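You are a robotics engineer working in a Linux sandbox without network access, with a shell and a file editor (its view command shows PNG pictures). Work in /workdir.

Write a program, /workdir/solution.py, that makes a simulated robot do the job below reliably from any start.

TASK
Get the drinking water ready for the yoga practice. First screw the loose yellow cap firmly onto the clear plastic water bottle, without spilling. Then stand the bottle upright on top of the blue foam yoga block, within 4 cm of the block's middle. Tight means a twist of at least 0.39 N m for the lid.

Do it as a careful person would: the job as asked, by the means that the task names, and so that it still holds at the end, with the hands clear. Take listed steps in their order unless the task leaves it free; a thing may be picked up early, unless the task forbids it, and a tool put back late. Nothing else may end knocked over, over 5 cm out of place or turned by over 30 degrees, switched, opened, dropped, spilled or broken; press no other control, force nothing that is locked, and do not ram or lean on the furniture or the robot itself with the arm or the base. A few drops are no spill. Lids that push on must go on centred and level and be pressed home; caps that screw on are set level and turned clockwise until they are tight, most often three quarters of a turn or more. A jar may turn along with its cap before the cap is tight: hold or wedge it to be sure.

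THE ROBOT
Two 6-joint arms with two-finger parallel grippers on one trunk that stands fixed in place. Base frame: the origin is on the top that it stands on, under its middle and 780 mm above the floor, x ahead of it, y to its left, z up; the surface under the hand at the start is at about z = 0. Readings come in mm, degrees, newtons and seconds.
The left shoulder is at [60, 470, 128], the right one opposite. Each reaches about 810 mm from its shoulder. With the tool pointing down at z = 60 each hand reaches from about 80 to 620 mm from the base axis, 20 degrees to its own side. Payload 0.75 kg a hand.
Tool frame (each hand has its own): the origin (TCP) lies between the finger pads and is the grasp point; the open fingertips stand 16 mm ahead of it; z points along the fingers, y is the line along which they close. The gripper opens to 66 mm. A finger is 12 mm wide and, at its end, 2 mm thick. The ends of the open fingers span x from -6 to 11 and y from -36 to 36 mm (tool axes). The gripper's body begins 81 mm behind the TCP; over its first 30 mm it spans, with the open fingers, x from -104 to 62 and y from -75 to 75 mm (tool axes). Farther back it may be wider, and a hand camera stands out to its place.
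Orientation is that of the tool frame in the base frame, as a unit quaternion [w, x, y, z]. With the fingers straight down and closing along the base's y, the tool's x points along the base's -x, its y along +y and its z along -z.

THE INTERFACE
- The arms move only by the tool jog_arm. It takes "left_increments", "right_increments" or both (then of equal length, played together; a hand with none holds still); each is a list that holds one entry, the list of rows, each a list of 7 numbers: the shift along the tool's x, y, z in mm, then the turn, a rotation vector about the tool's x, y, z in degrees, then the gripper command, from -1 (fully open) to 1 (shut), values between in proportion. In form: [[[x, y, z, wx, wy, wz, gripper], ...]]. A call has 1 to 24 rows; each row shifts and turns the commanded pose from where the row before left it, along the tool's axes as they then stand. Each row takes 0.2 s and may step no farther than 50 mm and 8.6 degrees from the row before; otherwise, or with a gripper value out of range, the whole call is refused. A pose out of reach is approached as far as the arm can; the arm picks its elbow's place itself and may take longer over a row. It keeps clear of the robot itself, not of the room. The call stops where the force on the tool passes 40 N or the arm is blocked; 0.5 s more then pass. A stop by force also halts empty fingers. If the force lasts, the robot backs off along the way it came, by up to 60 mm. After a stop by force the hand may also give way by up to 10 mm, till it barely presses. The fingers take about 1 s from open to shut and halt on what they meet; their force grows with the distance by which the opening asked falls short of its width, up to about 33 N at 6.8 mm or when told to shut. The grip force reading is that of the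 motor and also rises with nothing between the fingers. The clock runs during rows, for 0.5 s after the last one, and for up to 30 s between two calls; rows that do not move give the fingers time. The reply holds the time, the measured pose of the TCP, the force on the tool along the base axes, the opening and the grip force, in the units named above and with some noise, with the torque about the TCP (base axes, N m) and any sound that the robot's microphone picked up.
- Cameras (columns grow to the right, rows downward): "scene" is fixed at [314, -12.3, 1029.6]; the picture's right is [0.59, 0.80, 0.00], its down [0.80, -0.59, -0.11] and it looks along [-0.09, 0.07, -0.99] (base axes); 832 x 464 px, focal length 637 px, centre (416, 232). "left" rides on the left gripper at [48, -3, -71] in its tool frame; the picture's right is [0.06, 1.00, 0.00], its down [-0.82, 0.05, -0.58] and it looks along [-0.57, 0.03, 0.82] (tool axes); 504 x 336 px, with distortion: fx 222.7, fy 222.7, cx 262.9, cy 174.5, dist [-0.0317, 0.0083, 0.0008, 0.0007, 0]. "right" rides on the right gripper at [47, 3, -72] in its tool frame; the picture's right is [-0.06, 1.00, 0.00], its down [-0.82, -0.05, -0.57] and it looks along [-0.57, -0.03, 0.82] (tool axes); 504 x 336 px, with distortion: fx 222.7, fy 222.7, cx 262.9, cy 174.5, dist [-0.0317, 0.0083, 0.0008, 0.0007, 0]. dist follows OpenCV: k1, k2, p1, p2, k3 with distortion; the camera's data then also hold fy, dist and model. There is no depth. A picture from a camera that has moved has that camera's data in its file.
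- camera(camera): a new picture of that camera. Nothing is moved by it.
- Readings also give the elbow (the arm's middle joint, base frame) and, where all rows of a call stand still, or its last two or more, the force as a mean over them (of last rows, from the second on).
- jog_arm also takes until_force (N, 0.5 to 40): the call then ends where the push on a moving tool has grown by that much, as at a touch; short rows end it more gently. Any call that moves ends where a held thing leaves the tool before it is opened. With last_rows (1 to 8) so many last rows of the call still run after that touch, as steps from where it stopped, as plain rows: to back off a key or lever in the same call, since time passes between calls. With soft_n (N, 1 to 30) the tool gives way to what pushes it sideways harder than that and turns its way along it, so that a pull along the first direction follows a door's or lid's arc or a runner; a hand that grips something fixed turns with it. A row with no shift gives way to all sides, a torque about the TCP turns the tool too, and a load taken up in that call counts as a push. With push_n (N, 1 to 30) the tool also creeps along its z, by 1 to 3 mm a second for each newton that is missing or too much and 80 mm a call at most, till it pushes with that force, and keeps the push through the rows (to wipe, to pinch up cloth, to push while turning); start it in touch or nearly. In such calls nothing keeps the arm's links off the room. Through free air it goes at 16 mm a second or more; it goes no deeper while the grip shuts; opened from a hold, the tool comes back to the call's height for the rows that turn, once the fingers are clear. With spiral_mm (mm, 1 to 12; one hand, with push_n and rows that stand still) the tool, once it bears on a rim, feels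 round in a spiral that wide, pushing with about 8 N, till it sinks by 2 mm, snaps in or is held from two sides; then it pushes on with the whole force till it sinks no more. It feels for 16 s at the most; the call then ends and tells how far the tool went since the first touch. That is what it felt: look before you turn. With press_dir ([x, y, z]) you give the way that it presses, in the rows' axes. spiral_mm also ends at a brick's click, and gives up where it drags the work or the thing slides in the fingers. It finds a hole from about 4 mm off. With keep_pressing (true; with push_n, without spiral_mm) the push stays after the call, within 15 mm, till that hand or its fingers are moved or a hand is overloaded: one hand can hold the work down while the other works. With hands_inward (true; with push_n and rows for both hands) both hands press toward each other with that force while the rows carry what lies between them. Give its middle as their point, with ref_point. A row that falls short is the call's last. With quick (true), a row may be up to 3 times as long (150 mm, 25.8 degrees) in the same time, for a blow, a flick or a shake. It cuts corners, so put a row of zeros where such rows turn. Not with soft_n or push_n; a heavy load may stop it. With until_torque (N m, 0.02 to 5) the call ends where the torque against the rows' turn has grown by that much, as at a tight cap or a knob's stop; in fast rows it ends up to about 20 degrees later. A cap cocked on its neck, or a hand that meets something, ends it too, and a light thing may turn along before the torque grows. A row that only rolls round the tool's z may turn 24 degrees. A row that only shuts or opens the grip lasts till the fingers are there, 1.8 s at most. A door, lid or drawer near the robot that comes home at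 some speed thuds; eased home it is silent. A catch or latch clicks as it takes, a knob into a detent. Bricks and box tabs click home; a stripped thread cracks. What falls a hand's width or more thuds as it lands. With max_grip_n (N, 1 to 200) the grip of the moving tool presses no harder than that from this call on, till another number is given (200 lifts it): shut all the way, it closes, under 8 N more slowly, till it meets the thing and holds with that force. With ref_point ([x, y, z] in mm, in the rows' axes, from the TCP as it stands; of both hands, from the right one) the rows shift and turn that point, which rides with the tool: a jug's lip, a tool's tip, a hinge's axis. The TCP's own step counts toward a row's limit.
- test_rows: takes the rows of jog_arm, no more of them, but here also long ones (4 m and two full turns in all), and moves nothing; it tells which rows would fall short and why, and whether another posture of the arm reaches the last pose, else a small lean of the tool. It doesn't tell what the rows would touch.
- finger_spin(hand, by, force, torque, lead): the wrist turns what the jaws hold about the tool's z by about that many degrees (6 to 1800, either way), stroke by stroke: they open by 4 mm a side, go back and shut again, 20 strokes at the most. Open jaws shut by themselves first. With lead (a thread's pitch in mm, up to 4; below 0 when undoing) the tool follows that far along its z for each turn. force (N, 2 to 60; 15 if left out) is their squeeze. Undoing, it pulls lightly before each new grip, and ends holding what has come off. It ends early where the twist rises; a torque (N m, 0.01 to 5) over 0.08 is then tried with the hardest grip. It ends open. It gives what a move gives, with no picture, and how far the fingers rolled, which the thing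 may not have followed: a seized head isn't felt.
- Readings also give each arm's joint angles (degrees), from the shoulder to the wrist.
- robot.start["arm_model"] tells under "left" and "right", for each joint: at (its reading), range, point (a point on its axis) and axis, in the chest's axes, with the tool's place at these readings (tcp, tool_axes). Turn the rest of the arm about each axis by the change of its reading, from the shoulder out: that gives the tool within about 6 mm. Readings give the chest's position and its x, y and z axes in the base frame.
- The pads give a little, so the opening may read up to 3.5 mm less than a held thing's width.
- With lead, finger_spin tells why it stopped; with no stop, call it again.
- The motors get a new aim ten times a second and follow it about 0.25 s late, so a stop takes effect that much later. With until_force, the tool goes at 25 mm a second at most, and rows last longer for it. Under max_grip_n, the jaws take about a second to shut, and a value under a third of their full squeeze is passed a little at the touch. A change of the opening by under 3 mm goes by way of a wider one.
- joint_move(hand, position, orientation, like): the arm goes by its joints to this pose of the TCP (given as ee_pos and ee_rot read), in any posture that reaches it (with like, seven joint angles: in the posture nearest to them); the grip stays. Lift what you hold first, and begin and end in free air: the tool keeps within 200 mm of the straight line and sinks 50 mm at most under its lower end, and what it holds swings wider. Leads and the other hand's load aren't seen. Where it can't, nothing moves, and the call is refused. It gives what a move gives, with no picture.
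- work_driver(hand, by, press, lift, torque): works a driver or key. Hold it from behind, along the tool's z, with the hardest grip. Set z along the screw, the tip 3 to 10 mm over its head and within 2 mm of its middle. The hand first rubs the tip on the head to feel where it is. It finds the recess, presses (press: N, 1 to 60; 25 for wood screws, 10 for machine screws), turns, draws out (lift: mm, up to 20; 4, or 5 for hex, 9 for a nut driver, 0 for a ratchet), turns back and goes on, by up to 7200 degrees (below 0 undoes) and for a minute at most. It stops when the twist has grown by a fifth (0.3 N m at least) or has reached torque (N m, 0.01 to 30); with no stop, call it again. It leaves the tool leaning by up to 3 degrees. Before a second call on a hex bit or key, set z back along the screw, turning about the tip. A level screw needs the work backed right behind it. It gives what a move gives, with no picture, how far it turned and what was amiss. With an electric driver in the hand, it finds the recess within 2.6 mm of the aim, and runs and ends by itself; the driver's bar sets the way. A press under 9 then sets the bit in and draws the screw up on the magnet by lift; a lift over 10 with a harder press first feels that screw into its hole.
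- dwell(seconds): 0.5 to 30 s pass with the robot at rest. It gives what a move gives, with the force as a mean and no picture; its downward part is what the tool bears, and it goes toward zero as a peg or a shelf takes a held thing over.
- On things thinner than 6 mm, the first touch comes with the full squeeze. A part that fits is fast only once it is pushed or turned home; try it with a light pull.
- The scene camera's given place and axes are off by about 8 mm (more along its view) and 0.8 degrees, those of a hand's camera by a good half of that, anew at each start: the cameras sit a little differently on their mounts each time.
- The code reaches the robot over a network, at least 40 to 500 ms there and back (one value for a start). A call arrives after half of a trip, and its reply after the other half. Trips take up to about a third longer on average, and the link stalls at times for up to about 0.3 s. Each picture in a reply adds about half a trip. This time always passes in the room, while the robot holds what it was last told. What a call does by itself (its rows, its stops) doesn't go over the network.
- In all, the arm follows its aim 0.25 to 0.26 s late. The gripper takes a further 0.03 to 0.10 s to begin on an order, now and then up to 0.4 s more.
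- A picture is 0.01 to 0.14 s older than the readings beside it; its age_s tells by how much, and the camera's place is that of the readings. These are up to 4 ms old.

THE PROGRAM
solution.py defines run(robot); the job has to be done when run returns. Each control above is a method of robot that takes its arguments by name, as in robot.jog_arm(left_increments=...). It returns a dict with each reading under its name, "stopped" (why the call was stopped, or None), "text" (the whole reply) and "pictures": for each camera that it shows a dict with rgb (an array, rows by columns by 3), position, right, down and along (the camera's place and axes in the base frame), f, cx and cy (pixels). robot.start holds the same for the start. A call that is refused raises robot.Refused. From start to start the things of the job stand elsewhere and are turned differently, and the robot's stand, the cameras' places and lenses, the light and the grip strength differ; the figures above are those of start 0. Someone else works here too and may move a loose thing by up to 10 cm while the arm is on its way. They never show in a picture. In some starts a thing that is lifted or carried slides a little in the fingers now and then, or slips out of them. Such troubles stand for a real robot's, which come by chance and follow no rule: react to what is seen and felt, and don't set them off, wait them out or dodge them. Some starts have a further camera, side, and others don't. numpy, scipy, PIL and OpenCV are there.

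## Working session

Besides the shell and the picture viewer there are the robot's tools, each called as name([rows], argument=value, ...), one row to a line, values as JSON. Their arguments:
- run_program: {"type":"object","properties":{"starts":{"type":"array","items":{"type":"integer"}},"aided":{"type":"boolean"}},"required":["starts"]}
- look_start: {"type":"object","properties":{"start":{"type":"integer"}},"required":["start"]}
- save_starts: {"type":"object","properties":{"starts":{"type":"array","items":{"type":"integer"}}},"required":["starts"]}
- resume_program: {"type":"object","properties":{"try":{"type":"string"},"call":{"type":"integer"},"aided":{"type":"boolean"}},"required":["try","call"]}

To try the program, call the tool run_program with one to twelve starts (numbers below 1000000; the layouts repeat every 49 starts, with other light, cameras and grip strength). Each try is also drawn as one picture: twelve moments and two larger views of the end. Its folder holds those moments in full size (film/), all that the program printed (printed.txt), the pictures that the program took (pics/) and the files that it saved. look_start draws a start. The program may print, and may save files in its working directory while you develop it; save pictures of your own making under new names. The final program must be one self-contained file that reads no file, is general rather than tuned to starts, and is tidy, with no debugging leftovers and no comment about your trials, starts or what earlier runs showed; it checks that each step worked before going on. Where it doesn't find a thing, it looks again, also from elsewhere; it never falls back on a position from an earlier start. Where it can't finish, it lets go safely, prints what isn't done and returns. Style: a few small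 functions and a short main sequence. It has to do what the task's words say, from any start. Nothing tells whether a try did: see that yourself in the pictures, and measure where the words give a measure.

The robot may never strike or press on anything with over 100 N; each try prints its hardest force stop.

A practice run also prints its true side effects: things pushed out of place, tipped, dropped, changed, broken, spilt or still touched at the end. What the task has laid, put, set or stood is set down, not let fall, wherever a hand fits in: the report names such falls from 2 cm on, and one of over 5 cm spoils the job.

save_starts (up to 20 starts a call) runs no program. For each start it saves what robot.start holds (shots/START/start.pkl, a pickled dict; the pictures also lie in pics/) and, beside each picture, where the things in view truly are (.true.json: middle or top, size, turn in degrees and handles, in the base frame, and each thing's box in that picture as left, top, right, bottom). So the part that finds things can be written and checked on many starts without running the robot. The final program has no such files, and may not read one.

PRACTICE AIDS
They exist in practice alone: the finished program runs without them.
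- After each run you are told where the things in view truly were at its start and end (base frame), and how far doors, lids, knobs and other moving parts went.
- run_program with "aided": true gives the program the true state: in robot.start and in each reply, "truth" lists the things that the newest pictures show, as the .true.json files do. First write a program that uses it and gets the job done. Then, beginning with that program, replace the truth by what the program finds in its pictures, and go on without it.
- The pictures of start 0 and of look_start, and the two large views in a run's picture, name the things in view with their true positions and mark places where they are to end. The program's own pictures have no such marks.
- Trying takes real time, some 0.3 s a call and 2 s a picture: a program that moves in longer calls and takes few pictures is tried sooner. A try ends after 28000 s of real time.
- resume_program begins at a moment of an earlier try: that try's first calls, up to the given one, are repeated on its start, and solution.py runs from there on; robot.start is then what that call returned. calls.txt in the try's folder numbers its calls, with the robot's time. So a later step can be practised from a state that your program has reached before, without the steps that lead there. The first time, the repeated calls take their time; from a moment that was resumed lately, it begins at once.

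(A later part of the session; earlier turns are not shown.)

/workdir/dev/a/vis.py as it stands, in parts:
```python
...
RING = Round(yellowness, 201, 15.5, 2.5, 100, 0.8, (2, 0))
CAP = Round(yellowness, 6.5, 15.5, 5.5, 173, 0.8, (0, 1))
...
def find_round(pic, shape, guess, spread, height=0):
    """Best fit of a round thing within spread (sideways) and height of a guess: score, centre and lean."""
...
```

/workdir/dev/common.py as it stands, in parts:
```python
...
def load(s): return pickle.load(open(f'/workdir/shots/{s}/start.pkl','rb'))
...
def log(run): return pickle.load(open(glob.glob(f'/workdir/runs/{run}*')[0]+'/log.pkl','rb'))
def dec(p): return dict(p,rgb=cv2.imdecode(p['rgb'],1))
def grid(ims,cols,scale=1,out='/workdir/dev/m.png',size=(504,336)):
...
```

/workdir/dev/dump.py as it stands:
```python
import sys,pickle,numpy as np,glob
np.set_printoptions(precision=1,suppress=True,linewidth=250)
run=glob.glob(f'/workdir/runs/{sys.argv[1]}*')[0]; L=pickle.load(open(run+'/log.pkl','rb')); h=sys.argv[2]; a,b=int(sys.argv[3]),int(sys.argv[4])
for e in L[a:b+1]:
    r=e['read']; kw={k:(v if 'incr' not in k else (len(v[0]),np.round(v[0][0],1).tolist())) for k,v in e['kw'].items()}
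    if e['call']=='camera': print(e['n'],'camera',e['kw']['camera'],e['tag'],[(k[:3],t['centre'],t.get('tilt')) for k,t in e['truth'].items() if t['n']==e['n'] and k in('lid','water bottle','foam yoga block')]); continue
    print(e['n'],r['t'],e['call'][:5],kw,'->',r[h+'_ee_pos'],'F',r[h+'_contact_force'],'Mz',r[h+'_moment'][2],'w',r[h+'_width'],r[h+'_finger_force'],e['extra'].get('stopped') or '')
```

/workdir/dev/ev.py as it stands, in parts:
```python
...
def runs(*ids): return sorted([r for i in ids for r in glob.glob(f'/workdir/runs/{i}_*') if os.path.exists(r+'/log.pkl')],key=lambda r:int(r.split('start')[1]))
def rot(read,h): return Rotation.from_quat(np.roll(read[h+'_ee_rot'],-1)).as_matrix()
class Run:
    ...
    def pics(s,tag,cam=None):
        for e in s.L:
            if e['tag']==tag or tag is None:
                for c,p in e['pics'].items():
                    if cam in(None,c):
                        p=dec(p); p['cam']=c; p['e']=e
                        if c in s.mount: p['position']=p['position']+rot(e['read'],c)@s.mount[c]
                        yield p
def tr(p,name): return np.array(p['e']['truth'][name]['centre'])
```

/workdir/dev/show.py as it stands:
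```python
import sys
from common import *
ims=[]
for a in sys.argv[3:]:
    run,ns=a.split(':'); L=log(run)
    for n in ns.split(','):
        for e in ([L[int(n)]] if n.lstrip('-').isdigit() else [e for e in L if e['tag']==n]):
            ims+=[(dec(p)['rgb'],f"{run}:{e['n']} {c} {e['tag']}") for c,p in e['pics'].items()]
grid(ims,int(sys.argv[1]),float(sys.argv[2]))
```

```bash
cd /workdir/dev && export OMP_NUM_THREADS=1 && cat > t11.py <<'E'
from ev import *
import sys
for path in runs(*sys.argv[1].split(',')):
    r=Run(path); o=path[-11:]
    for e in r.L:
        for t,a in e.get('notes',[]):
            if t=='above': A=e
            if t=='seated':
                R=rot(e['read'],'right'); g=lambda e,k:np.array(e['truth'][k]['centre'])
                d=lambda e:((g(e,'lid')-g(e,'water bottle'))*[1,1,0]@R)[:2]
                j=[x for x in r.L[A['n']:] if 'spiral_mm' in x['kw']][0]
                print(o,e['n'],a[2:4],d(A),g(A,'lid')[2],A['truth']['lid']['tilt'],'->',d(e),g(e,'lid')[2],e['truth']['lid']['tilt'],'Bt',e['truth']['water bottle']['tilt'],'dt %.0f'%(j['read']['t']-A['read']['t']),'z %.1f Fz %.0f'%(a[0][2],a[4][2]))
E
python3 t11.py 022
```

```text
/022_start5 156 (8, 5) [-3.3 -3.7] 227.0 2 -> [-0.8  0.7] 213.0 1 Bt 1 dt 15 z 224.8 Fz 3
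/022_start5 177 (3, 8) [-7.  -1.7] 228.0 1 -> [-2.1 -0.8] 220.0 1 Bt 1 dt 19 z 231.6 Fz 11
/022_start5 197 (5, 3) [-3.4 -2.3] 228.0 1 -> [ 0.1 -1.4] 213.0 1 Bt 1 dt 18 z 224.8 Fz 10
/022_start5 218 (3, 5) [-5.4 -4.6] 228.0 1 -> [-3.6  0.5] 220.0 0 Bt 1 dt 19 z 231.5 Fz 11
/022_start5 239 (8, 5) [-4.9 -1. ] 229.0 1 -> [-0.9 -8.5] 220.0 0 Bt 1 dt 18 z 231.4 Fz 16
/022_start5 259 (3, 8) [-4.7 -3.8] 228.0 2 -> [-0.2  2.8] 220.0 1 Bt 1 dt 19 z 231.5 Fz 1
/022_start5 279 (5, 3) [-7.7 -2.4] 231.0 1 -> [-6.3 -1. ] 219.0 1 Bt 0 dt 18 z 231.3 Fz 22
/022_start5 300 (3, 5) [-5.5 -3.1] 228.0 1 -> [-3.   2.7] 220.0 1 Bt 1 dt 19 z 231.3 Fz 4
/022_start5 319 (8, 5) [-5.6 -1.4] 228.0 1 -> [-10.6   0.7] 219.0 3 Bt 1 dt 18 z 231.0 Fz 10
/022_start5 439 (3, 8) [ 2.4 -4.8] 226.0 3 -> [0. 0.] 213.0 1 Bt 0 dt 13 z 225.2 Fz 2
/022_start9 151 (8, 5) [ 0.6 -2.1] 225.0 2 -> [0.8 3.5] 219.0 0 Bt 0 dt 18 z 230.2 Fz 18
/022_start9 170 (3, 8) [-1.4 -1.4] 229.0 2 -> [ 2.8 -2.9] 214.0 2 Bt 2 dt 20 z 224.1 Fz -1
/022_start9 189 (5, 3) [ 3.5 -5. ] 229.0 1 -> [ 0.7 -0.7] 213.0 1 Bt 1 dt 13 z 223.1 Fz -4
/022_start9 314 (3, 5) [-0.1 -4.2] 221.0 2 -> [-0.7  0.7] 213.0 1 Bt 1 dt 13 z 224.5 Fz -7
/022_start9 334 (8, 5) [ 0.6 -2.1] 223.0 1 -> [-2.1  0.8] 213.0 1 Bt 1 dt 12 z 224.0 Fz -3
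/022_start9 352 (3, 8) [ 1.3 -2.9] 228.0 2 -> [-0.6  2.1] 213.0 1 Bt 1 dt 13 z 224.2 Fz -8
/022_start9 372 (5, 3) [-0.1 -2.8] 222.0 2 -> [-1.4  1.5] 213.0 1 Bt 1 dt 12 z 223.8 Fz -3
/022_start9 392 (3, 5) [-0.8 -3.5] 223.0 3 -> [0.1 1.4] 213.0 1 Bt 1 dt 13 z 224.0 Fz -2
/022_start9 411 (8, 5) [-0.2 -2.8] 230.0 2 -> [-0.7 -0.7] 213.0 0 Bt 0 dt 14 z 223.5 Fz -6
022_start10 149 (8, 5) [ 0.6 -2.1] 228.0 2 -> [-1.4  0. ] 213.0 1 Bt 1 dt 14 z 220.7 Fz -5
022_start10 173 (3, 8) [-2.1  0.8] 235.0 2 -> [ 0.6 -2.2] 213.0 1 Bt 1 dt 20 z 220.7 Fz 4
022_start11 155 (8, 5) [ 2.8 -0.2] 230.0 0 -> [0.1 1.4] 214.0 7 Bt 0 dt 7 z 221.0 Fz -2
022_start11 254 (3, 8) [0. 0.] 228.0 0 -> [0. 0.] 213.0 0 Bt 0 dt 19 z 220.1 Fz 8
022_start11 273 (5, 3) [ 2.8 -0.2] 227.0 2 -> [-0.6  0.8] 213.0 1 Bt 0 dt 9 z 220.4 Fz -2
022_start11 294 (3, 5) [ 0.5 -2.2] 226.0 1 -> [-0.7  0.8] 213.0 1 Bt 1 dt 9 z 220.6 Fz -1
022_start11 312 (8, 5) [ 1.4 -0.1] 233.0 1 -> [-0.6  0.8] 213.0 1 Bt 0 dt 5 z 220.5 Fz -1
022_start11 331 (3, 8) [ 1.3 -1.5] 229.0 1 -> [-0.6  0.8] 213.0 0 Bt 1 dt 10 z 220.4 Fz -2
022_start11 350 (5, 3) [-0.1 -1.4] 229.0 1 -> [0. 0.] 213.0 0 Bt 0 dt 19 z 219.6 Fz 3
022_start12 151 (8, 5) [-1.6 -2.7] 230.0 0 -> [-0.7 -0.7] 213.0 0 Bt 0 dt 14 z 218.0 Fz 7
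022_start12 170 (3, 8) [-2.1  0.9] 228.0 3 -> [0.8 0.7] 213.0 1 Bt 1 dt 8 z 218.0 Fz 7
022_start12 189 (5, 3) [-1.4  0.1] 230.0 2 -> [-0.8 -0.6] 220.0 0 Bt 1 dt 19 z 223.9 Fz 16
022_start12 208 (3, 5) [-3.1 -4.1] 232.0 3 -> [ 0.7 -0.7] 213.0 1 Bt 1 dt 14 z 218.0 Fz 6
022_start12 227 (8, 5) [-2.8  0.3] 233.0 2 -> [ 1.1 -3. ] 219.0 4 Bt 1 dt 19 z 222.8 Fz 17
022_start12 248 (3, 8) [-0.2 -2.8] 230.0 4 -> [-0.8 -0.7] 213.0 0 Bt 0 dt 14 z 216.9 Fz 5
022_start12 266 (5, 3) [-4.3 -1.2] 237.0 1 -> [-6.5 -3.2] 219.0 2 Bt 0 dt 19 z 223.2 Fz 21
022_start12 285 (3, 5) [-3.2 -4. ] 234.0 1 -> [ 1.2 -2.9] 219.0 2 Bt 1 dt 19 z 223.5 Fz 18
022_start12 305 (8, 5) [-2.3 -1.9] 230.0 1 -> [-3.5  1. ] 219.0 4 Bt 0 dt 19 z 222.1 Fz 12
022_start13 241 (3, 8) [2.9 0.8] 227.0 7 -> [0.7 1.2] 213.0 1 Bt 1 dt 14 z 226.1 Fz -2
022_start13 262 (5, 3) [ 5.9 -2.5] 220.0 3 -> [ 4.7 -1.8] 219.0 3 Bt 1 dt 19 z 232.1 Fz 7
022_start13 281 (3, 5) [ 1.7 -2.6] 224.0 5 -> [0. 0.] 213.0 0 Bt 0 dt 17 z 226.3 Fz -3
022_start13 300 (8, 5) [ 3.9 -3.1] 221.0 2 -> [4.1 0.1] 218.0 8 Bt 0 dt 19 z 230.4 Fz 21
022_start13 399 (3, 8) [ 0.8 -2.9] 229.0 1 -> [-1.  -0.3] 213.0 0 Bt 0 dt 11 z 222.5 Fz -2
022_start13 417 (5, 3) [ 2.4 -1.4] 228.0 1 -> [-0.5 -2.2] 219.0 1 Bt 0 dt 20 z 228.4 Fz 4
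022_start13 435 (3, 5) [ 2.  -3.6] 230.0 2 -> [-1.7 -1.5] 219.0 1 Bt 0 dt 20 z 228.6 Fz -2
022_start13 454 (8, 5) [ 1.1 -3.9] 226.0 1 -> [ 0.1 -4.1] 220.0 0 Bt 0 dt 19 z 228.9 Fz 19
```

```bash
cd /workdir/runs; for s in 9 10 11; do echo == $s; grep -v height 022_start$s/notes.txt | grep -B5 -m1 -E "force on the tool|was blocked" | cut -c1-200; done; echo == 13;  grep -v height 022_start13/notes.txt | grep -B3 -A3 -E "left the tool" | cut -c1-200; echo == 12;  grep -v height 022_start12/notes.txt | grep -B4 -A1 -E "FAILED" | cut -c1-200
```

```text
== 9
178 neck 1.00 [186.3 -56.3 201. ] [162.8 -75.8 281.7] | B [183 -51 107] 2/-75 C [155 -66 271] 0/175
180 neck 0.99 [186.2 -56.8 201. ] [162.7 -76.8 260.7] | B [183 -51 107] 2/-75 C [156 -67 250] 0/175
186 above [188.7 -54.8 240.3] [ 5.1 16.9  8.7] | B [183 -51 107] 2/-75 C [182 -45 229] 1/175
   ! 187 jog_arm stopped in row 8 (right hand): it sank and bears again, or is held from two sides; the commanded pose is now the measured one
189 seated [188.1 -60.2 223.1] 29.90 5 3 [-1.  -3.6 -4.1] | B [182 -51 107] 1/-74 C [182 -50 213] 1/176
   ! 190 jog_arm stopped in row 5 (right hand): the force on the tool passed its limit at 40 N (the readings are from after the stop); the commanded pose is now the measured one
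== 10
156 neck 0.99 [181.8 -49.8 201. ] [163.9 -78.  281.1] | B [180 -53 107] 1/-15 C [159 -84 274] 1/-179
164 neck 0.99 [182.  -49.2 201. ] [159.8 -70.1 258.7] | B [180 -53 107] 1/-15 C [155 -76 251] 2/-179
170 above [183.5 -49.5 242.3] [ 2.9 15.8  8.3] | B [180 -53 107] 1/-15 C [179 -55 235] 2/-179
   ! 171 jog_arm {'the right tool went since the first touch': [-0.8, 3.8, -0.2]}
173 seated [183.  -44.6 220.7] 30.10 3 8 [  2.7 -25.6   4.4] | B [179 -52 107] 1/-15 C [178 -50 213] 1/178
   ! 174 jog_arm stopped in row 5 (right hand): the force on the tool passed its limit at 40 N (the readings are from after the stop); the commanded pose is now the measured one
== 11
338 neck 0.98 [195.  -89.8 201. ] [ 178.7 -103.3  281. ] | B [197 -91 107] 0/-25 C [ 180 -105  274] 0/-86
340 neck 1.00 [195.7 -89.4 201. ] [ 173.  -108.4  261.4] | B [197 -91 107] 0/-25 C [ 174 -110  254] 0/-86
347 above [195.4 -88.9 237.7] [ 3.9 10.4  6. ] | B [197 -91 107] 0/-25 C [196 -90 229] 1/-86
   ! 348 jog_arm {'the right tool went since the first touch': [0.8, 0.2, -0.8]}
350 seated [196.7 -89.  219.6] 29.70 5 3 [ -2.8 -23.3   3.2] | B [197 -90 107] 0/-24 C [197 -90 213] 0/-87
   ! 354 jog_arm stopped in row 2 (right hand): the arm was blocked; the commanded pose is now the measured one
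== 13
146 survey bottle 0.77 [ 363.5 -163.8   75. ] | B [ 361 -159  107] 0/110 C [ 287 -351   35] 4/-122
146 spot [0. 0.] | B [ 361 -159  107] 0/110 C [ 287 -351   35] 4/-122
158 steady [ 334.6 -173.8  145. ] 53.30 [ 0.8 -4.2  9. ] | B [ 361 -158  107] 0/110 C [ 287 -351   36] 4/-122
   ! 160 jog_arm stopped in row 9 (right hand): the held thing left the tool; the commanded pose is now the measured one
160 FAILED stopped in row 9 (right hand): the held thing left the tool; the commanded pose is now the measured one | B [ 360 -158  107] 0/110 C [ 198 -338   16] 36/-151
165 down [ 333.9 -173.5  145.1] 0.60 | B [ 360 -158  107] 0/110 C [ 187 -340    7] 0/-28
170 survey bottle 0.96 [ 362.7 -164.3   75. ] | B [ 361 -159  107] 0/110 C [ 187 -340    7] 0/-28
171 survey cap 1.00 [ 189.9 -347.4    6.5] | B [ 361 -159  107] 0/110 C [ 187 -340    7] 0/-28
--
   ! 452 jog_arm {'the right tool went since the first touch': [-1.5, 0.0, 0.4]}
454 seated [ 362.5 -161.9  228.9] 29.70 8 5 [ 9.8 16.3 18.7] | B [ 359 -161  107] 0/109 C [ 358 -157  220] 0/39
456 FAILED the cap does not take the thread | B [ 352 -164  107] 3/111 C [ 348 -167  214] 3/-5
   ! 460 jog_arm stopped in row 8 (right hand): the held thing left the tool; the commanded pose is now the measured one
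460 FAILED stopped in row 8 (right hand): the held thing left the tool; the commanded pose is now the measured one | B [ 356 -160  107] 2/111 C [ 412 -384   16] 90/115
470 down [ 330.1 -177.1  151.4] 7.30 | B [ 356 -160  107] 2/111 C [ 426 -414   16] 90/-64
475 survey bottle 0.93 [ 358.6 -161.5   75. ] | B [ 355 -156  107] 0/111 C [ 426 -414   16] 90/-64
476 survey cap 0.56 [ 442.2 -433.7    6.5] | B [ 355 -156  107] 0/111 C [ 426 -414   16] 90/-64
== 12
70 cap 0.92 [ 233.9 -206.6    6.5] [ 244.2 -189.5  174.4] | B [187 -67 107] 0/170 C [ 230 -200    7] 0/-90
72 cap 0.75 [ 231.3 -204.5    6.5] [ 233.4 -206.5   60.5] | B [187 -67 107] 0/170 C [ 230 -200    7] 0/-90
72 lean [ 1.8 -0.2  0. ] | B [187 -67 107] 0/170 C [ 230 -200    7] 0/-90
77 cap 0.53 [ 230.4 -203.     6.5] [ 231.  -204.3   40.3] | B [187 -67 107] 0/170 C [ 230 -200    7] 0/-90
77 FAILED the right hand does not see the cap | B [187 -67 107] 0/170 C [ 230 -200    7] 0/-90
83 survey bottle 0.48 [197.8 -60.1  75. ] | B [187 -67 107] 0/170 C [ 230 -200    7] 0/-90
```

```bash
cd /workdir/dev && python3 dump.py 022_start13 right 112 122 | cut -c1-250; python3 dump.py 022_start13 right 159 161 | cut -c1-250;  python3 dump.py 022_start13 right 455 461| cut -c1-250; for s in 5 9 10 11 12 13; do echo $s $(grep height ../runs/022_start$s/notes.txt | awk '{printf "%d ", $3}'); done; grep -E "rest|capgrip|laid" ../runs/022_start13/notes.txt | cut -c1-150
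```

```text
112 159.6 jog_a {'right_increments': (3, [-1.1, -0.0, -8.1, -0.1, -0.2, -0.0, 1.0])} -> [231.8, -206.5, 27.8] F [-0.5, -2.3, -8.6] Mz 0.08 w 29.7 29.4 
113 160.9 jog_a {'right_increments': (2, [2.3, -0.4, -6.2, 0.5, 0.6, -0.0, 1.0])} -> [234.9, -201.9, 37.8] F [-0.8, -0.4, -8.7] Mz -0.01 w 29.7 28.8 
114 164.3 jog_a {'right_increments': (12, [1.0, 14.1, 0.4, 0.1, -0.1, 2.7, 1.0])} -> [297.7, -355.8, 41.7] F [10.5, 6.5, -2.0] Mz -0.04 w 28.4 28.9 
115 camera right rest [('wat', [361.0, -159.0, 107.0], 0), ('foa', [159.0, 230.0, 38.0], 0), ('lid', [288.0, -350.0, 34.0], 4)]
116 camera scene survey [('wat', [361.0, -159.0, 107.0], 0), ('foa', [159.0, 230.0, 38.0], 0), ('lid', [288.0, -350.0, 34.0], 4)]
117 169.8 jog_a {'left_increments': (15, [13.5, -33.3, -10.6, 4.3, 0.1, 0.2, -1.0])} -> [297.1, -356.9, 41.3] F [7.8, 5.1, -3.1] Mz 0.0 w 28.3 29.2 
118 camera left ring [('wat', [361.0, -159.0, 107.0], 0), ('foa', [159.0, 230.0, 38.0], 0), ('lid', [287.0, -351.0, 34.0], 4)]
119 173.4 jog_a {'left_increments': (1, [5.7, -36.0, -0.4, 3.6, -1.0, 0.1, -1.0])} -> [296.9, -357.2, 41.3] F [7.3, 3.6, -2.5] Mz -0.01 w 28.3 28.9 
120 camera left ring [('wat', [361.0, -159.0, 107.0], 0), ('foa', [159.0, 230.0, 38.0], 0), ('lid', [287.0, -351.0, 34.0], 4)]
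121 177.4 jog_a {'left_increments': (4, [-0.8, -0.1, 21.8, 0.0, -0.0, -0.4, -1.0])} -> [296.7, -357.3, 41.4] F [5.7, 3.3, -2.3] Mz -0.03 w 28.3 29.2 
122 camera left ring [('wat', [361.0, -159.0, 107.0], 0), ('foa', [159.0, 230.0, 38.0], 0), ('lid', [287.0, -351.0, 34.0], 4)]
159 229.2 jog_a {'right_increments': (1, [0.0, 0.0, 0.0, 0.0, 0.0, -10.9, 1.0])} -> [297.1, -357.4, 43.6] F [4.0, 3.5, -3.3] Mz -0.01 w 28.3 29.2 
160 232.2 jog_a {'right_increments': (9, [-0.4, 0.2, -27.4, -0.2, -0.0, -0.0, 1.0])} -> [297.1, -358.9, 267.5] F [4.0, 1.9, 5.5] Mz -0.02 w 0.0 22.7 stopped in row 9 (right hand): the held thing left the tool; the commanded pose is now the measured o
161 233.7 jog_a {'right_increments': (3, [-0.2, 0.3, -10.8, 0.0, 0.0, 0.0, 1.0])} -> [295.5, -359.6, 296.0] F [-6.6, -4.8, -10.4] Mz 0.03 w 0.0 22.6 
455 767.7 jog_a {'right_increments': (24, [0.0, 0.0, 0.0, 0.0, 0.0, 7.0, 1.0]), 'until_torque': 0.25, 'push_n': 5} -> [364.7, -175.1, 229.8] F [1.2, -3.9, 15.1] Mz 0.12 w 29.7 29.3 
456 770.6 jog_a {'right_increments': (10, [0.0, 0.0, 0.0, 0.0, 0.0, -18.2, 1.0])} -> [363.7, -166.5, 223.5] F [8.5, 11.5, 12.2] Mz -0.25 w 23.4 28.7 
457 772.8 jog_a {'right_increments': (6, [-0.2, 0.4, -12.7, 0.0, 0.0, 0.0, 1.0])} -> [362.7, -168.6, 295.0] F [-13.8, -12.3, -13.9] Mz -0.01 w 22.5 29.3 
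458 775.5 jog_a {'right_increments': (9, [0.0, 0.0, 0.0, 0.0, 0.0, 18.2, 1.0])} -> [364.3, -168.8, 296.2] F [-7.4, -7.9, -6.9] Mz -0.01 w 22.4 29.5 
459 777.9 jog_a {'right_increments': (7, [26.4, -12.0, 1.0, -0.2, 0.1, 3.0, 1.0])} -> [294.2, -354.3, 295.7] F [9.1, 4.7, 7.1] Mz -0.01 w 22.3 29.0 
460 780.5 jog_a {'right_increments': (8, [-1.6, -0.1, 29.4, 0.0, -0.1, -0.1, 1.0])} -> [296.6, -360.6, 104.8] F [0.2, -0.6, -8.3] Mz 0.01 w 0.2 23.0 stopped in row 8 (right hand): the held thing left the tool; the commanded pose is now the measured o
461 784.2 jog_a {'right_increments': (14, [0.7, -0.3, -13.9, 0.0, 0.0, 0.0, 1.0])} -> [293.8, -362.6, 305.6] F [-8.3, -6.3, -10.2] Mz -0.01 w 0.2 22.2 
5 5 5 5 5 3 2 2 2 3 2 2 2 3 3 2 2 3 3 3 2 2 2 3 2 18 19 18 19 16 15 17 18 17 18 18 17 17 17 15 15 16 16 16 18 15 15 17 15 15 15 15 15 15 15 15 15 15 15 15 15 15 15 15 15 16 15 15 15 15 15 15 15 15 15 15 14 14
9 0 0 0 0 0 0 0 -1 -1 -1 0 0 0 0 0 -1 -1 -1 0 17 17 17 17 18 17 16 16 17 15 16 15 16 16 16 17 16 16 17 16 16 16 17 16 16 17 16 16 16 15 16 16 15 15 15 15 15 15 15
10 0 1 1 1 1 1 0 1 1 1 1 1 0 0 1 1 1 0 0 0 0
11 1 1 1 1 1 1 1 1 1 0 2 1 0 1 1 1 1
12 2 3 3 3 3 3 3 2 3 2 2 3 2 3 18 18 18 19 18 19 19 18 18 19 19 19 18 19 19 18 18 18 18 18 18 18 18 18 18 18 18 18 18 18 18 18 18 18
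13 3 3 3 4 4 4 3 3 3 3 3 3 1
111 capgrip [ 239.6 -203.6   15.8] 29.10 | B [ 361 -159  107] 0/110 C [ 230 -200    7] 0/-90
115 rest [ 297.7 -355.8   41.7] 28.40 | B [ 361 -159  107] 0/110 C [ 288 -350   34] 4/-122
189 capgrip [ 190.1 -344.2   17.2] 30.50 | B [ 361 -159  107] 0/110 C [ 187 -340    7] 0/-28
193 rest [ 296.2 -356.6   45.7] 30.00 | B [ 361 -159  107] 0/110 C [ 296 -353   35] 0/-42
315 laid [ 295.3 -360.8   27.6] | B [ 360 -160  107] 0/109 C [ 296 -357   11] 19/101
345 capgrip [ 298.3 -360.5   16.2] 29.80 | B [ 360 -160  107] 0/109 C [ 296 -358    7] 0/99
348 rest [ 296.6 -359.2   39.8] 29.80 | B [ 360 -160  107] 0/109 C [ 295 -357   31] 0/98
```

```bash
cd /workdir/dev && python3 show.py 4 0.8 022_start12:150,151,188,189 022_start5:176,177,196,197 && python3 - <<'E'
import pickle
L=pickle.load(open('/workdir/runs/022_start13/log.pkl','rb'))
print(L[160]['text'][:1500])
E
```

```text
t: 232.2
left_ee_pos: [334.2, -173.5, 145.0]
left_ee_rot: [0.597, 0.387, 0.581, -0.395]
left_contact_force: [1.3, -3.2, 0.4]
left_moment: [0.41, 0.25, 0.04]
left_width: 53.3
left_finger_force: 28.8
left_joint angles: [66.9, 43.4, 0.0, 80.0, -0.3, -34.8, 0.0]
left_elbow: [160.0, 242.6, 303.8]
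right_ee_pos: [297.1, -358.9, 267.5]
right_ee_rot: [0.014, 0.999, -0.039, -0.011]
right_contact_force: [4.0, 1.9, 5.5]
right_moment: [-0.13, 0.23, -0.02]
right_width: 0.0
right_finger_force: 22.7
right_joint angles: [25.7, -16.8, 0.0, 100.1, -0.9, 98.5, -149.9]
right_elbow: [30.7, -484.9, 432.7]
right joints allow a turn about the tool's z of: [320.0, -20.0]
chest position: [0.1, 0.1, 127.9]
chest axes: [[1.0, 0.0, 0.0], [0.0, 1.0, 0.0], [0.0, 0.0, 1.0]]
head pan, tilt: [31.2, 53.8]
heard: thud
stopped in row 9 (right hand): the held thing left the tool; the commanded pose is now the measured one
```

View /workdir/dev/m.png

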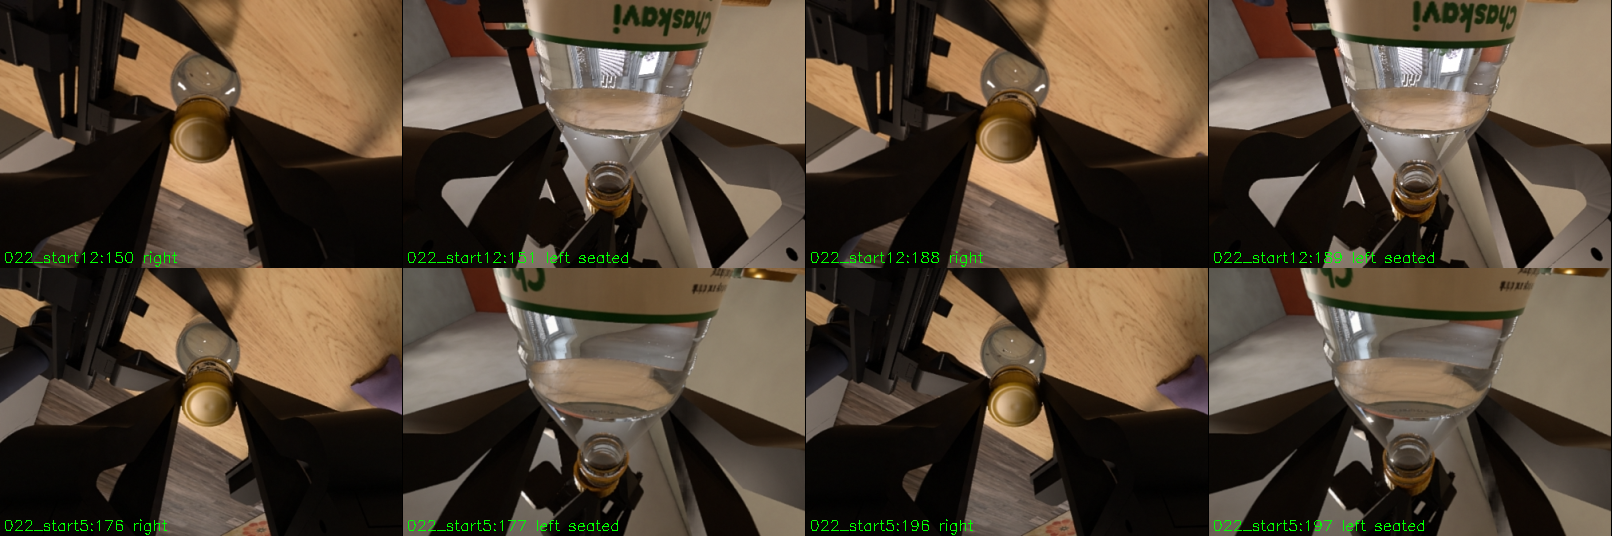

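```bash
cd /workdir/dev && grep -E " cap |lean|touch|capgrip|rest" ../runs/022_start13/notes.txt | grep -v ring | head -22 | cut -c1-150; python3 dump.py 022_start13 right 99 112 | cut -c1-200; python3 show.py 4 0.8 022_start13:cap,rest 2>/dev/null; python3 - <<'E'
from common import *
L=log('022_start13'); ims=[]
for e in L:
    if e['tag'] in('rest',) or (e['tag']=='cap' and e['read']['right_ee_pos'][2]<50):
        for c,p in e['pics'].items(): ims.append((dec(p)['rgb'][100:260,143:383],f"{e['n']} {e['tag']}"))
grid(ims[:6],3,0.9)
E
```

```text
4 survey cap 1.00 [ 233.8 -206.     6.5] | B [411 -73 107] 0/121 C [ 230 -200    7] 0/-90
94 cap 0.93 [ 234.7 -210.2    6.5] [ 235.  -206.7  169.6] | B [ 361 -159  107] 0/110 C [ 230 -200    7] 0/-90
100 cap 0.77 [ 234.9 -205.9    6.5] [ 235.5 -210.5   60.3] | B [ 361 -159  107] 0/110 C [ 230 -200    7] 0/-90
100 lean [ 1.2 -1.9  0. ] | B [ 361 -159  107] 0/110 C [ 230 -200    7] 0/-90
106 cap 0.69 [ 236.1 -203.7    6.5] [ 233.6 -206.5   40.5] | B [ 361 -159  107] 0/110 C [ 230 -200    7] 0/-90
110 touch [ 238.7 -200.2   16.1] [ 1.4  2.  14.8] | B [ 361 -159  107] 0/110 C [ 230 -200    7] 0/-90
111 capgrip [ 239.6 -203.6   15.8] 29.10 | B [ 361 -159  107] 0/110 C [ 230 -200    7] 0/-90
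115 rest [ 297.7 -355.8   41.7] 28.40 | B [ 361 -159  107] 0/110 C [ 288 -350   34] 4/-122
171 survey cap 1.00 [ 189.9 -347.4    6.5] | B [ 361 -159  107] 0/110 C [ 187 -340    7] 0/-28
177 cap 0.90 [ 190.2 -345.     6.5] [ 189.5 -347.4  171.3] | B [ 361 -159  107] 0/110 C [ 187 -340    7] 0/-28
179 cap 0.88 [ 190.6 -344.3    6.5] [ 191.5 -343.7   62.6] | B [ 361 -159  107] 0/110 C [ 187 -340    7] 0/-28
179 lean [ 1.3 -2.3  0. ] | B [ 361 -159  107] 0/110 C [ 187 -340    7] 0/-28
184 cap 0.71 [ 190.6 -343.9    6.5] [ 190.4 -344.2   41.6] | B [ 361 -159  107] 0/110 C [ 187 -340    7] 0/-28
188 touch [ 190.4 -344.2   17.7] [0.2 0.9 7.1] | B [ 361 -159  107] 0/110 C [ 187 -340    7] 0/-28
189 capgrip [ 190.1 -344.2   17.2] 30.50 | B [ 361 -159  107] 0/110 C [ 187 -340    7] 0/-28
193 rest [ 296.2 -356.6   45.7] 30.00 | B [ 361 -159  107] 0/110 C [ 296 -353   35] 0/-42
   ! 260 jog_arm {'the right tool went since the first touch': [0.0, 0.1, -0.4]}
   ! 298 jog_arm {'the right tool went since the first touch': [0.9, -1.3, -1.8]}
326 survey cap 1.00 [ 300.  -365.6    6.5] | B [ 360 -160  107] 0/109 C [ 296 -358    7] 0/99
332 cap 0.87 [ 296.6 -360.     6.5] [ 299.8 -364.2  171.8] | B [ 360 -160  107] 0/109 C [ 296 -358    7] 0/99
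335 cap 0.84 [ 297.2 -359.2    6.5] [ 296.  -360.5   58.7] | B [ 360 -160  107] 0/109 C [ 296 -358    7] 0/99
335 lean [ 1.5 -2.7  0. ] | B [ 360 -160  107] 0/109 C [ 296 -358    7] 0/99
99 139.4 jog_a {'right_increments': (1, [0.5, -1.3, -2.8, 0.1, 0.4, -0.1, -1.0])} -> [235.5, -210.5, 60.3] F [-2.3, -5.8, -4.6] Mz -0.03 w 65.6 0.1 
100 camera right cap [('wat', [361.0, -159.0, 107.0], 0), ('foa', [159.0, 230.0, 38.0], 0), ('lid', [230.0, -200.0, 7.0], 0)]
101 141.8 jog_a {'right_increments': (2, [0.0, 0.0, 0.0, 0.0, 0.0, 0.0, -0.5])} -> [236.1, -209.8, 61.1] F [-1.5, -4.3, -3.2] Mz 0.0 w 50.3 0.1 
102 143.4 jog_a {'right_increments': (3, [-0.0, -1.4, 2.3, -0.7, -0.2, -0.0, -0.5])} -> [234.8, -205.2, 59.3] F [-5.3, -10.6, -1.8] Mz -0.03 w 50.3 0.0 
103 144.7 jog_a {'right_increments': (2, [-0.0, 0.3, 3.5, -0.3, -0.3, 0.1, -0.5])} -> [235.4, -205.2, 52.9] F [-3.2, -6.3, 2.0] Mz 0.02 w 50.3 0.0 
104 146.1 jog_a {'right_increments': (2, [-0.3, 0.1, 3.5, 0.1, -0.0, 0.0, -0.5])} -> [236.5, -201.7, 48.1] F [2.1, 1.4, 6.3] Mz -0.03 w 50.3 0.0 
105 147.6 jog_a {'right_increments': (3, [-0.9, 1.1, 2.4, -0.1, -0.1, -0.0, -0.5])} -> [233.6, -206.5, 40.5] F [0.7, 3.5, 7.0] Mz -0.06 w 50.3 0.0 
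106 camera right cap [('wat', [361.0, -159.0, 107.0], 0), ('foa', [159.0, 230.0, 38.0], 0), ('lid', [230.0, -200.0, 7.0], 0)]
107 149.8 jog_a {'right_increments': (2, [1.6, -1.1, 3.4, 0.1, -0.1, -0.0, -0.5])} -> [235.2, -206.0, 32.1] F [-3.1, -2.8, 3.9] Mz 0.01 w 50.3 0.1 
108 151.2 jog_a {'right_increments': (2, [0.8, -1.1, 3.4, 0.0, 0.2, 0.0, -0.5])} -> [236.1, -205.2, 26.1] F [-3.2, -4.9, 3.3] Mz 0.01 w 50.3 0.1 
109 152.4 jog_a {'right_increments': (1, [0.5, -1.5, 1.5, 0.2, 0.5, 0.1, -0.5])} -> [238.3, -201.7, 25.7] F [2.3, 1.2, 4.5] Mz -0.01 w 50.3 0.0 
110 155.7 jog_a {'right_increments': (12, [0.0, 0.0, 0.0, 0.0, 0.0, 0.0, -0.5]), 'push_n': 3} -> [238.7, -200.2, 16.1] F [1.4, 2.0, 14.8] Mz -0.14 w 50.1 0.2 
111 157.9 jog_a {'right_increments': (2, [0.0, 0.0, 0.0, 0.0, 0.0, 0.0, 1.0])} -> [239.6, -203.6, 15.8] F [0.8, -4.9, 19.0] Mz -0.07 w 29.1 29.1 
112 159.6 jog_a {'right_increments': (3, [-1.1, -0.0, -8.1, -0.1, -0.2, -0.0, 1.0])} -> [231.8, -206.5, 27.8] F [-0.5, -2.3, -8.6] Mz 0.08 w 29.7 29.4 
```

View /workdir/dev/m.png

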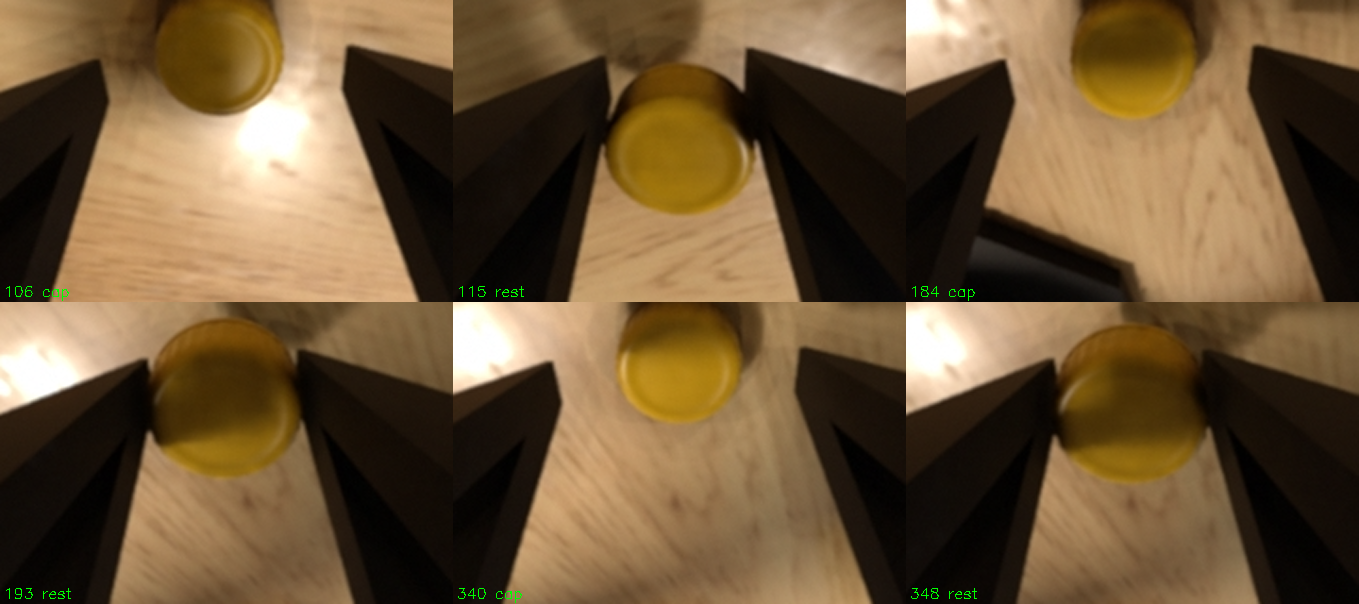

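```bash
cd /workdir/dev && export OMP_NUM_THREADS=1 && cat > t12.py <<'E'
from ev import *
import sys
res=[]
for path in runs(*sys.argv[1].split(',')):
    r=Run(path); o=path[-11:]; lean=np.zeros(3)
    for p in r.pics(None,'right'):
        e=p['e']; R=rot(e['read'],'right'); pos=np.array(e['read']['right_ee_pos'])
        nxt=r.L[e['n']+1] if e['n']+1<len(r.L) else e
        tag=e['tag'] or (nxt['tag'] if nxt['call']=='camera' else '')
        if tag not in('rest','above','neck'): continue
        # tool frame picture, z up
        F=np.diag([1,-1,-1.])
        q=dict(p,position=F@((p['position']-pos)@R)+[300,0,0],**{k:F@(p[k]@R) for k in('right','down','along')})
        s,c,_=find_round(q,CAP,np.array([300,0,-9.5]),12); c=(F@(c-[300,0,0]))[:2]
        if tag=='rest': print(o,e['n'],'rest %.2f'%s,c,e['read']['right_width'])
        if tag=='neck': ring=e['notes'][0][1][1]; held=c; hs=s
        if tag=='above':
            d=((tr(p,'lid')-tr(p,'water bottle'))*[1,1,0]@R)[:2]; t=((pos-ring)*[1,1,0]@R)[:2]
            # ring in tool frame, true height
            dz=tr(p,'lid')[2]-201
            s2,c2,_=find_round(q,RING._replace(arc=60,filling=(1,1)),np.array([300,0,-9.5-dz]),8); c2=(F@(c2-[300,0,0]))[:2]
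            print(o,e['n'],'held %.2f'%hs,held,'%.2f'%s,c,'true',d,'res',d-t-held,'| ring %.2f'%s2,c2,'res',d-(held-c2)); res.append(np.r_[d-t-held,d-t,d-(held-c2)])
res=np.array(res); print(res.mean(0),res.std(0))
E
python3 t12.py 020,021,022 | awk '/rest/ || NR%2==0 || !/held/'
```

```text
/020_start0 121 rest 0.50 [0.  0.9] 30.4
/020_start0 173 held 0.33 [0.4 1.4] 0.33 [1.  1.4] true [ 2.8 -0.2] res [ 0.6 -0.8] | ring 0.93 [-1.8  1. ] res [ 0.6 -0.5]
/020_start1 111 rest 0.56 [ 0.4 -0.4] 30.4
/020_start1 147 held 0.52 [-0.2  0.3] 0.51 [-0.1  0.3] true [-1. -2.] res [-2.4 -1.3] | ring 0.99 [-0.8  1.6] res [-1.6 -0.7]
/020_start3 78 rest 0.53 [2.2 1.1] 30.4
/020_start3 116 held 0.52 [2.4 0.8] 0.49 [3.2 0.6] true [ 2.1 -0.8] res [-1.1 -1.4] | ring 1.00 [0.8 1.8] res [0.5 0.1]
/021_start4 76 rest 0.68 [ 0.7 -1.2] 30.1
/021_start4 118 held 0.52 [ 0.3 -1.4] 0.51 [ 0.8 -1.2] true [ 1.4 -0.2] res [-1.2  1.9] | ring 0.99 [-1.6 -1.2] res [-0.5 -0. ]
/022_start5 109 rest 0.77 [-2.  -1.2] 30.1
/022_start5 152 held 0.30 [-4.   1.3] 0.27 [-3.   0.9] true [-3.3 -3.7] res [-0.9 -4.5] | ring 0.99 [-1.1  3. ] res [-0.4 -2. ]
/022_start5 193 held 0.33 [-4.7  1.4] 0.30 [-4.5  1. ] true [-3.4 -2.3] res [-0.6 -2.7] | ring 0.98 [-2.1  3.4] res [-0.8 -0.3]
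/022_start5 235 held 0.33 [-4.8  1.4] 0.32 [-4.8  1.3] true [-4.9 -0.9] res [-0.9 -2.5] | ring 0.99 [-1.3  2.1] res [-1.4 -0.2]
/022_start5 275 held 0.34 [-5.1  1.6] 0.33 [-4.9  1.4] true [-7.6 -2.5] res [-1.6 -2.8] | ring 1.00 [1.4 3.4] res [-1.2 -0.7]
/022_start5 315 held 0.32 [-4.4  1.3] 0.32 [-5.   1.5] true [-5.6 -1.7] res [-1.2 -3.7] | ring 0.99 [-0.3  1.5] res [-1.5 -1.5]
/022_start5 386 rest 0.49 [2.6 0.2] 30.5
/022_start5 435 held 0.30 [3.3 1.5] 0.30 [3.1 1.1] true [ 2.3 -4.8] res [-0.6 -5.2] | ring 0.98 [-0.3  4. ] res [-1.3 -2.3]
/021_start6 94 rest 0.52 [-1.7 -1.5] 29.8
/021_start6 132 held 0.56 [-2.2 -1.8] 0.51 [-2.1 -1.4] true [-1.6 -1.2] res [-0.8 -0.4] | ring 0.99 [-1.4 -1.2] res [-0.8 -0.6]
/021_start7 114 rest 0.81 [-0.5 -1. ] 30.3
/021_start7 151 held 0.37 [-1.9  1.1] 0.34 [-1.1  1.1] true [-3.   2.7] res [-1.1  1.3] | ring 0.99 [ 0.4 -1.2] res [-0.7  0.4]
/021_start8 96 rest 0.87 [ 0.4 -0.8] 30.2
/021_start8 139 held 0.55 [-0.9  0.9] 0.53 [-0.3  0.8] true [-1.6  4.2] res [-0.6  3.3] | ring 0.99 [ 0.8 -2.8] res [0.1 0.5]
/021_start9 110 rest 0.56 [ 0.2 -1.2] 30.0
/021_start9 156 held 0.35 [-0.8 -1.8] 0.33 [-0.8 -2. ] true [ 0.6 -2.1] res [-0.1 -0.6] | ring 1.00 [-1.4 -0.8] res [ 0.  -1.2]
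/022_start9 106 rest 0.58 [ 0.4 -1.2] 30.1
/022_start9 147 held 0.34 [-0.2 -1.8] 0.32 [-0.2 -1.6] true [ 0.6 -2.1] res [-1.4 -0.3] | ring 1.00 [-1.6  0. ] res [-0.8 -0.3]
/022_start9 185 held 0.34 [-0.8 -2. ] 0.34 [-0.7 -1.6] true [ 3.4 -5. ] res [ 1.  -3.3] | ring 1.00 [-3.  -0.4] res [ 1.2 -3.5]
/022_start9 270 rest 0.55 [ 0.4 -1.4] 30.1
/022_start9 310 held 0.38 [-0.4 -2.2] 0.41 [-0.1 -2.2] true [ 0.5 -5. ] res [-0.4 -0.9] | ring 0.99 [-1.2  1.6] res [-0.3 -1.2]
/022_start9 348 held 0.30 [-0.  -1.6] 0.36 [-0.6 -2.6] true [ 1.3 -2.9] res [-1.5 -0.6] | ring 0.99 [-3.1  0.2] res [-1.8 -1. ]
/022_start9 388 held 0.41 [-0.6 -2.6] 0.34 [ 0.2 -1. ] true [-0.9 -3.5] res [-1.8 -0.1] | ring 0.99 [-1.   0.6] res [-1.2 -0.3]
022_start10 101 rest 0.56 [-1.2 -1.2] 30.4
022_start10 169 held 0.45 [-2.2 -1.8] 0.43 [-2.2 -1.2] true [-2.1  0.8] res [-0.8  1.3] | ring 0.97 [-1.6 -2.2] res [-1.5  0.4]
022_start11 111 rest 0.63 [-0.2  0.4] 30.4
022_start11 151 held 0.48 [0.6 0.4] 0.51 [0.4 0.5] true [ 2.8 -0.3] res [-0.4 -0.9] | ring 0.99 [-2.4  0.5] res [-0.2 -0.1]
022_start11 207 rest 0.60 [0.5 0.6] 30.0
022_start11 250 held 0.52 [1.5 0.3] 0.52 [1.2 0.6] true [0. 0.] res [-1.4 -0.9] | ring 1.00 [0.4 0.5] res [-1.1  0.2]
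022_start11 290 held 0.53 [0.6 0.2] 0.55 [1.4 0.7] true [ 0.5 -2.2] res [-1.2 -0.7] | ring 0.99 [-0.6  2.4] res [-0.7  0.1]
022_start11 327 held 0.51 [1.2 0.4] 0.55 [1.1 0.7] true [ 1.3 -1.5] res [-1.8 -1.5] | ring 1.00 [-1.6  1.6] res [-1.5 -0.3]
022_start12 107 rest 0.48 [-2.5 -0.5] 29.7
022_start12 166 held 0.40 [-3.5 -1.2] 0.39 [-2.9 -0.6] true [-2.1  0.9] res [0.  0.9] | ring 0.98 [-1.  -0.8] res [0.4 1.3]
022_start12 204 held 0.37 [-3.8 -1. ] 0.43 [-3.8 -0.4] true [-3.1 -4.1] res [-0.  -0.6] | ring 0.98 [-0.4  3.2] res [0.2 0.1]
022_start12 244 held 0.35 [-4.5 -1.6] 0.43 [-3.8 -0.4] true [-0.2 -2.8] res [ 2.4 -0.7] | ring 1.00 [-1.9  1.1] res [ 2.4 -0.1]
022_start12 281 held 0.34 [-4.9 -0.3] 0.33 [-4.3 -0.2] true [-3.1 -4. ] res [ 0.7 -1.2] | ring 0.97 [-1.5  2.8] res [ 0.3 -0.9]
022_start13 115 rest 0.80 [-7.6 -0.5] 28.4
022_start13 193 rest 0.64 [2.6 0.6] 30.0
022_start13 237 held 0.47 [ 3.4 -3.1] 0.54 [ 5.8 -1.5] true [2.9 0.8] res [-2.4  2.1] | ring 1.00 [-0.7 -0.7] res [-1.2  3.2]
022_start13 277 held 0.39 [ 3.7 -2.5] 0.47 [6.2 2.5] true [ 1.7 -2.6] res [-3.   1.2] | ring 0.99 [0.5 2.5] res [-1.5  2.3]
022_start13 348 rest 0.63 [ 1.4 -0.2] 29.8
022_start13 413 held 0.48 [ 1.5 -1. ] 0.51 [ 0.9 -1.5] true [ 2.5 -1.4] res [-0.7 -0.7] | ring 0.99 [-1.7  0.8] res [-0.7  0.4]
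022_start13 450 held 0.54 [ 0.7 -1.5] 0.54 [ 0.9 -1. ] true [ 1.  -3.9] res [-0.9 -1.8] | ring 1.00 [-0.8  2. ] res [-0.4 -0.4]
[-0.9 -0.9 -2.  -1.4 -0.6 -0.3] [1.  1.8 2.4 1.5 0.9 1.2]
```

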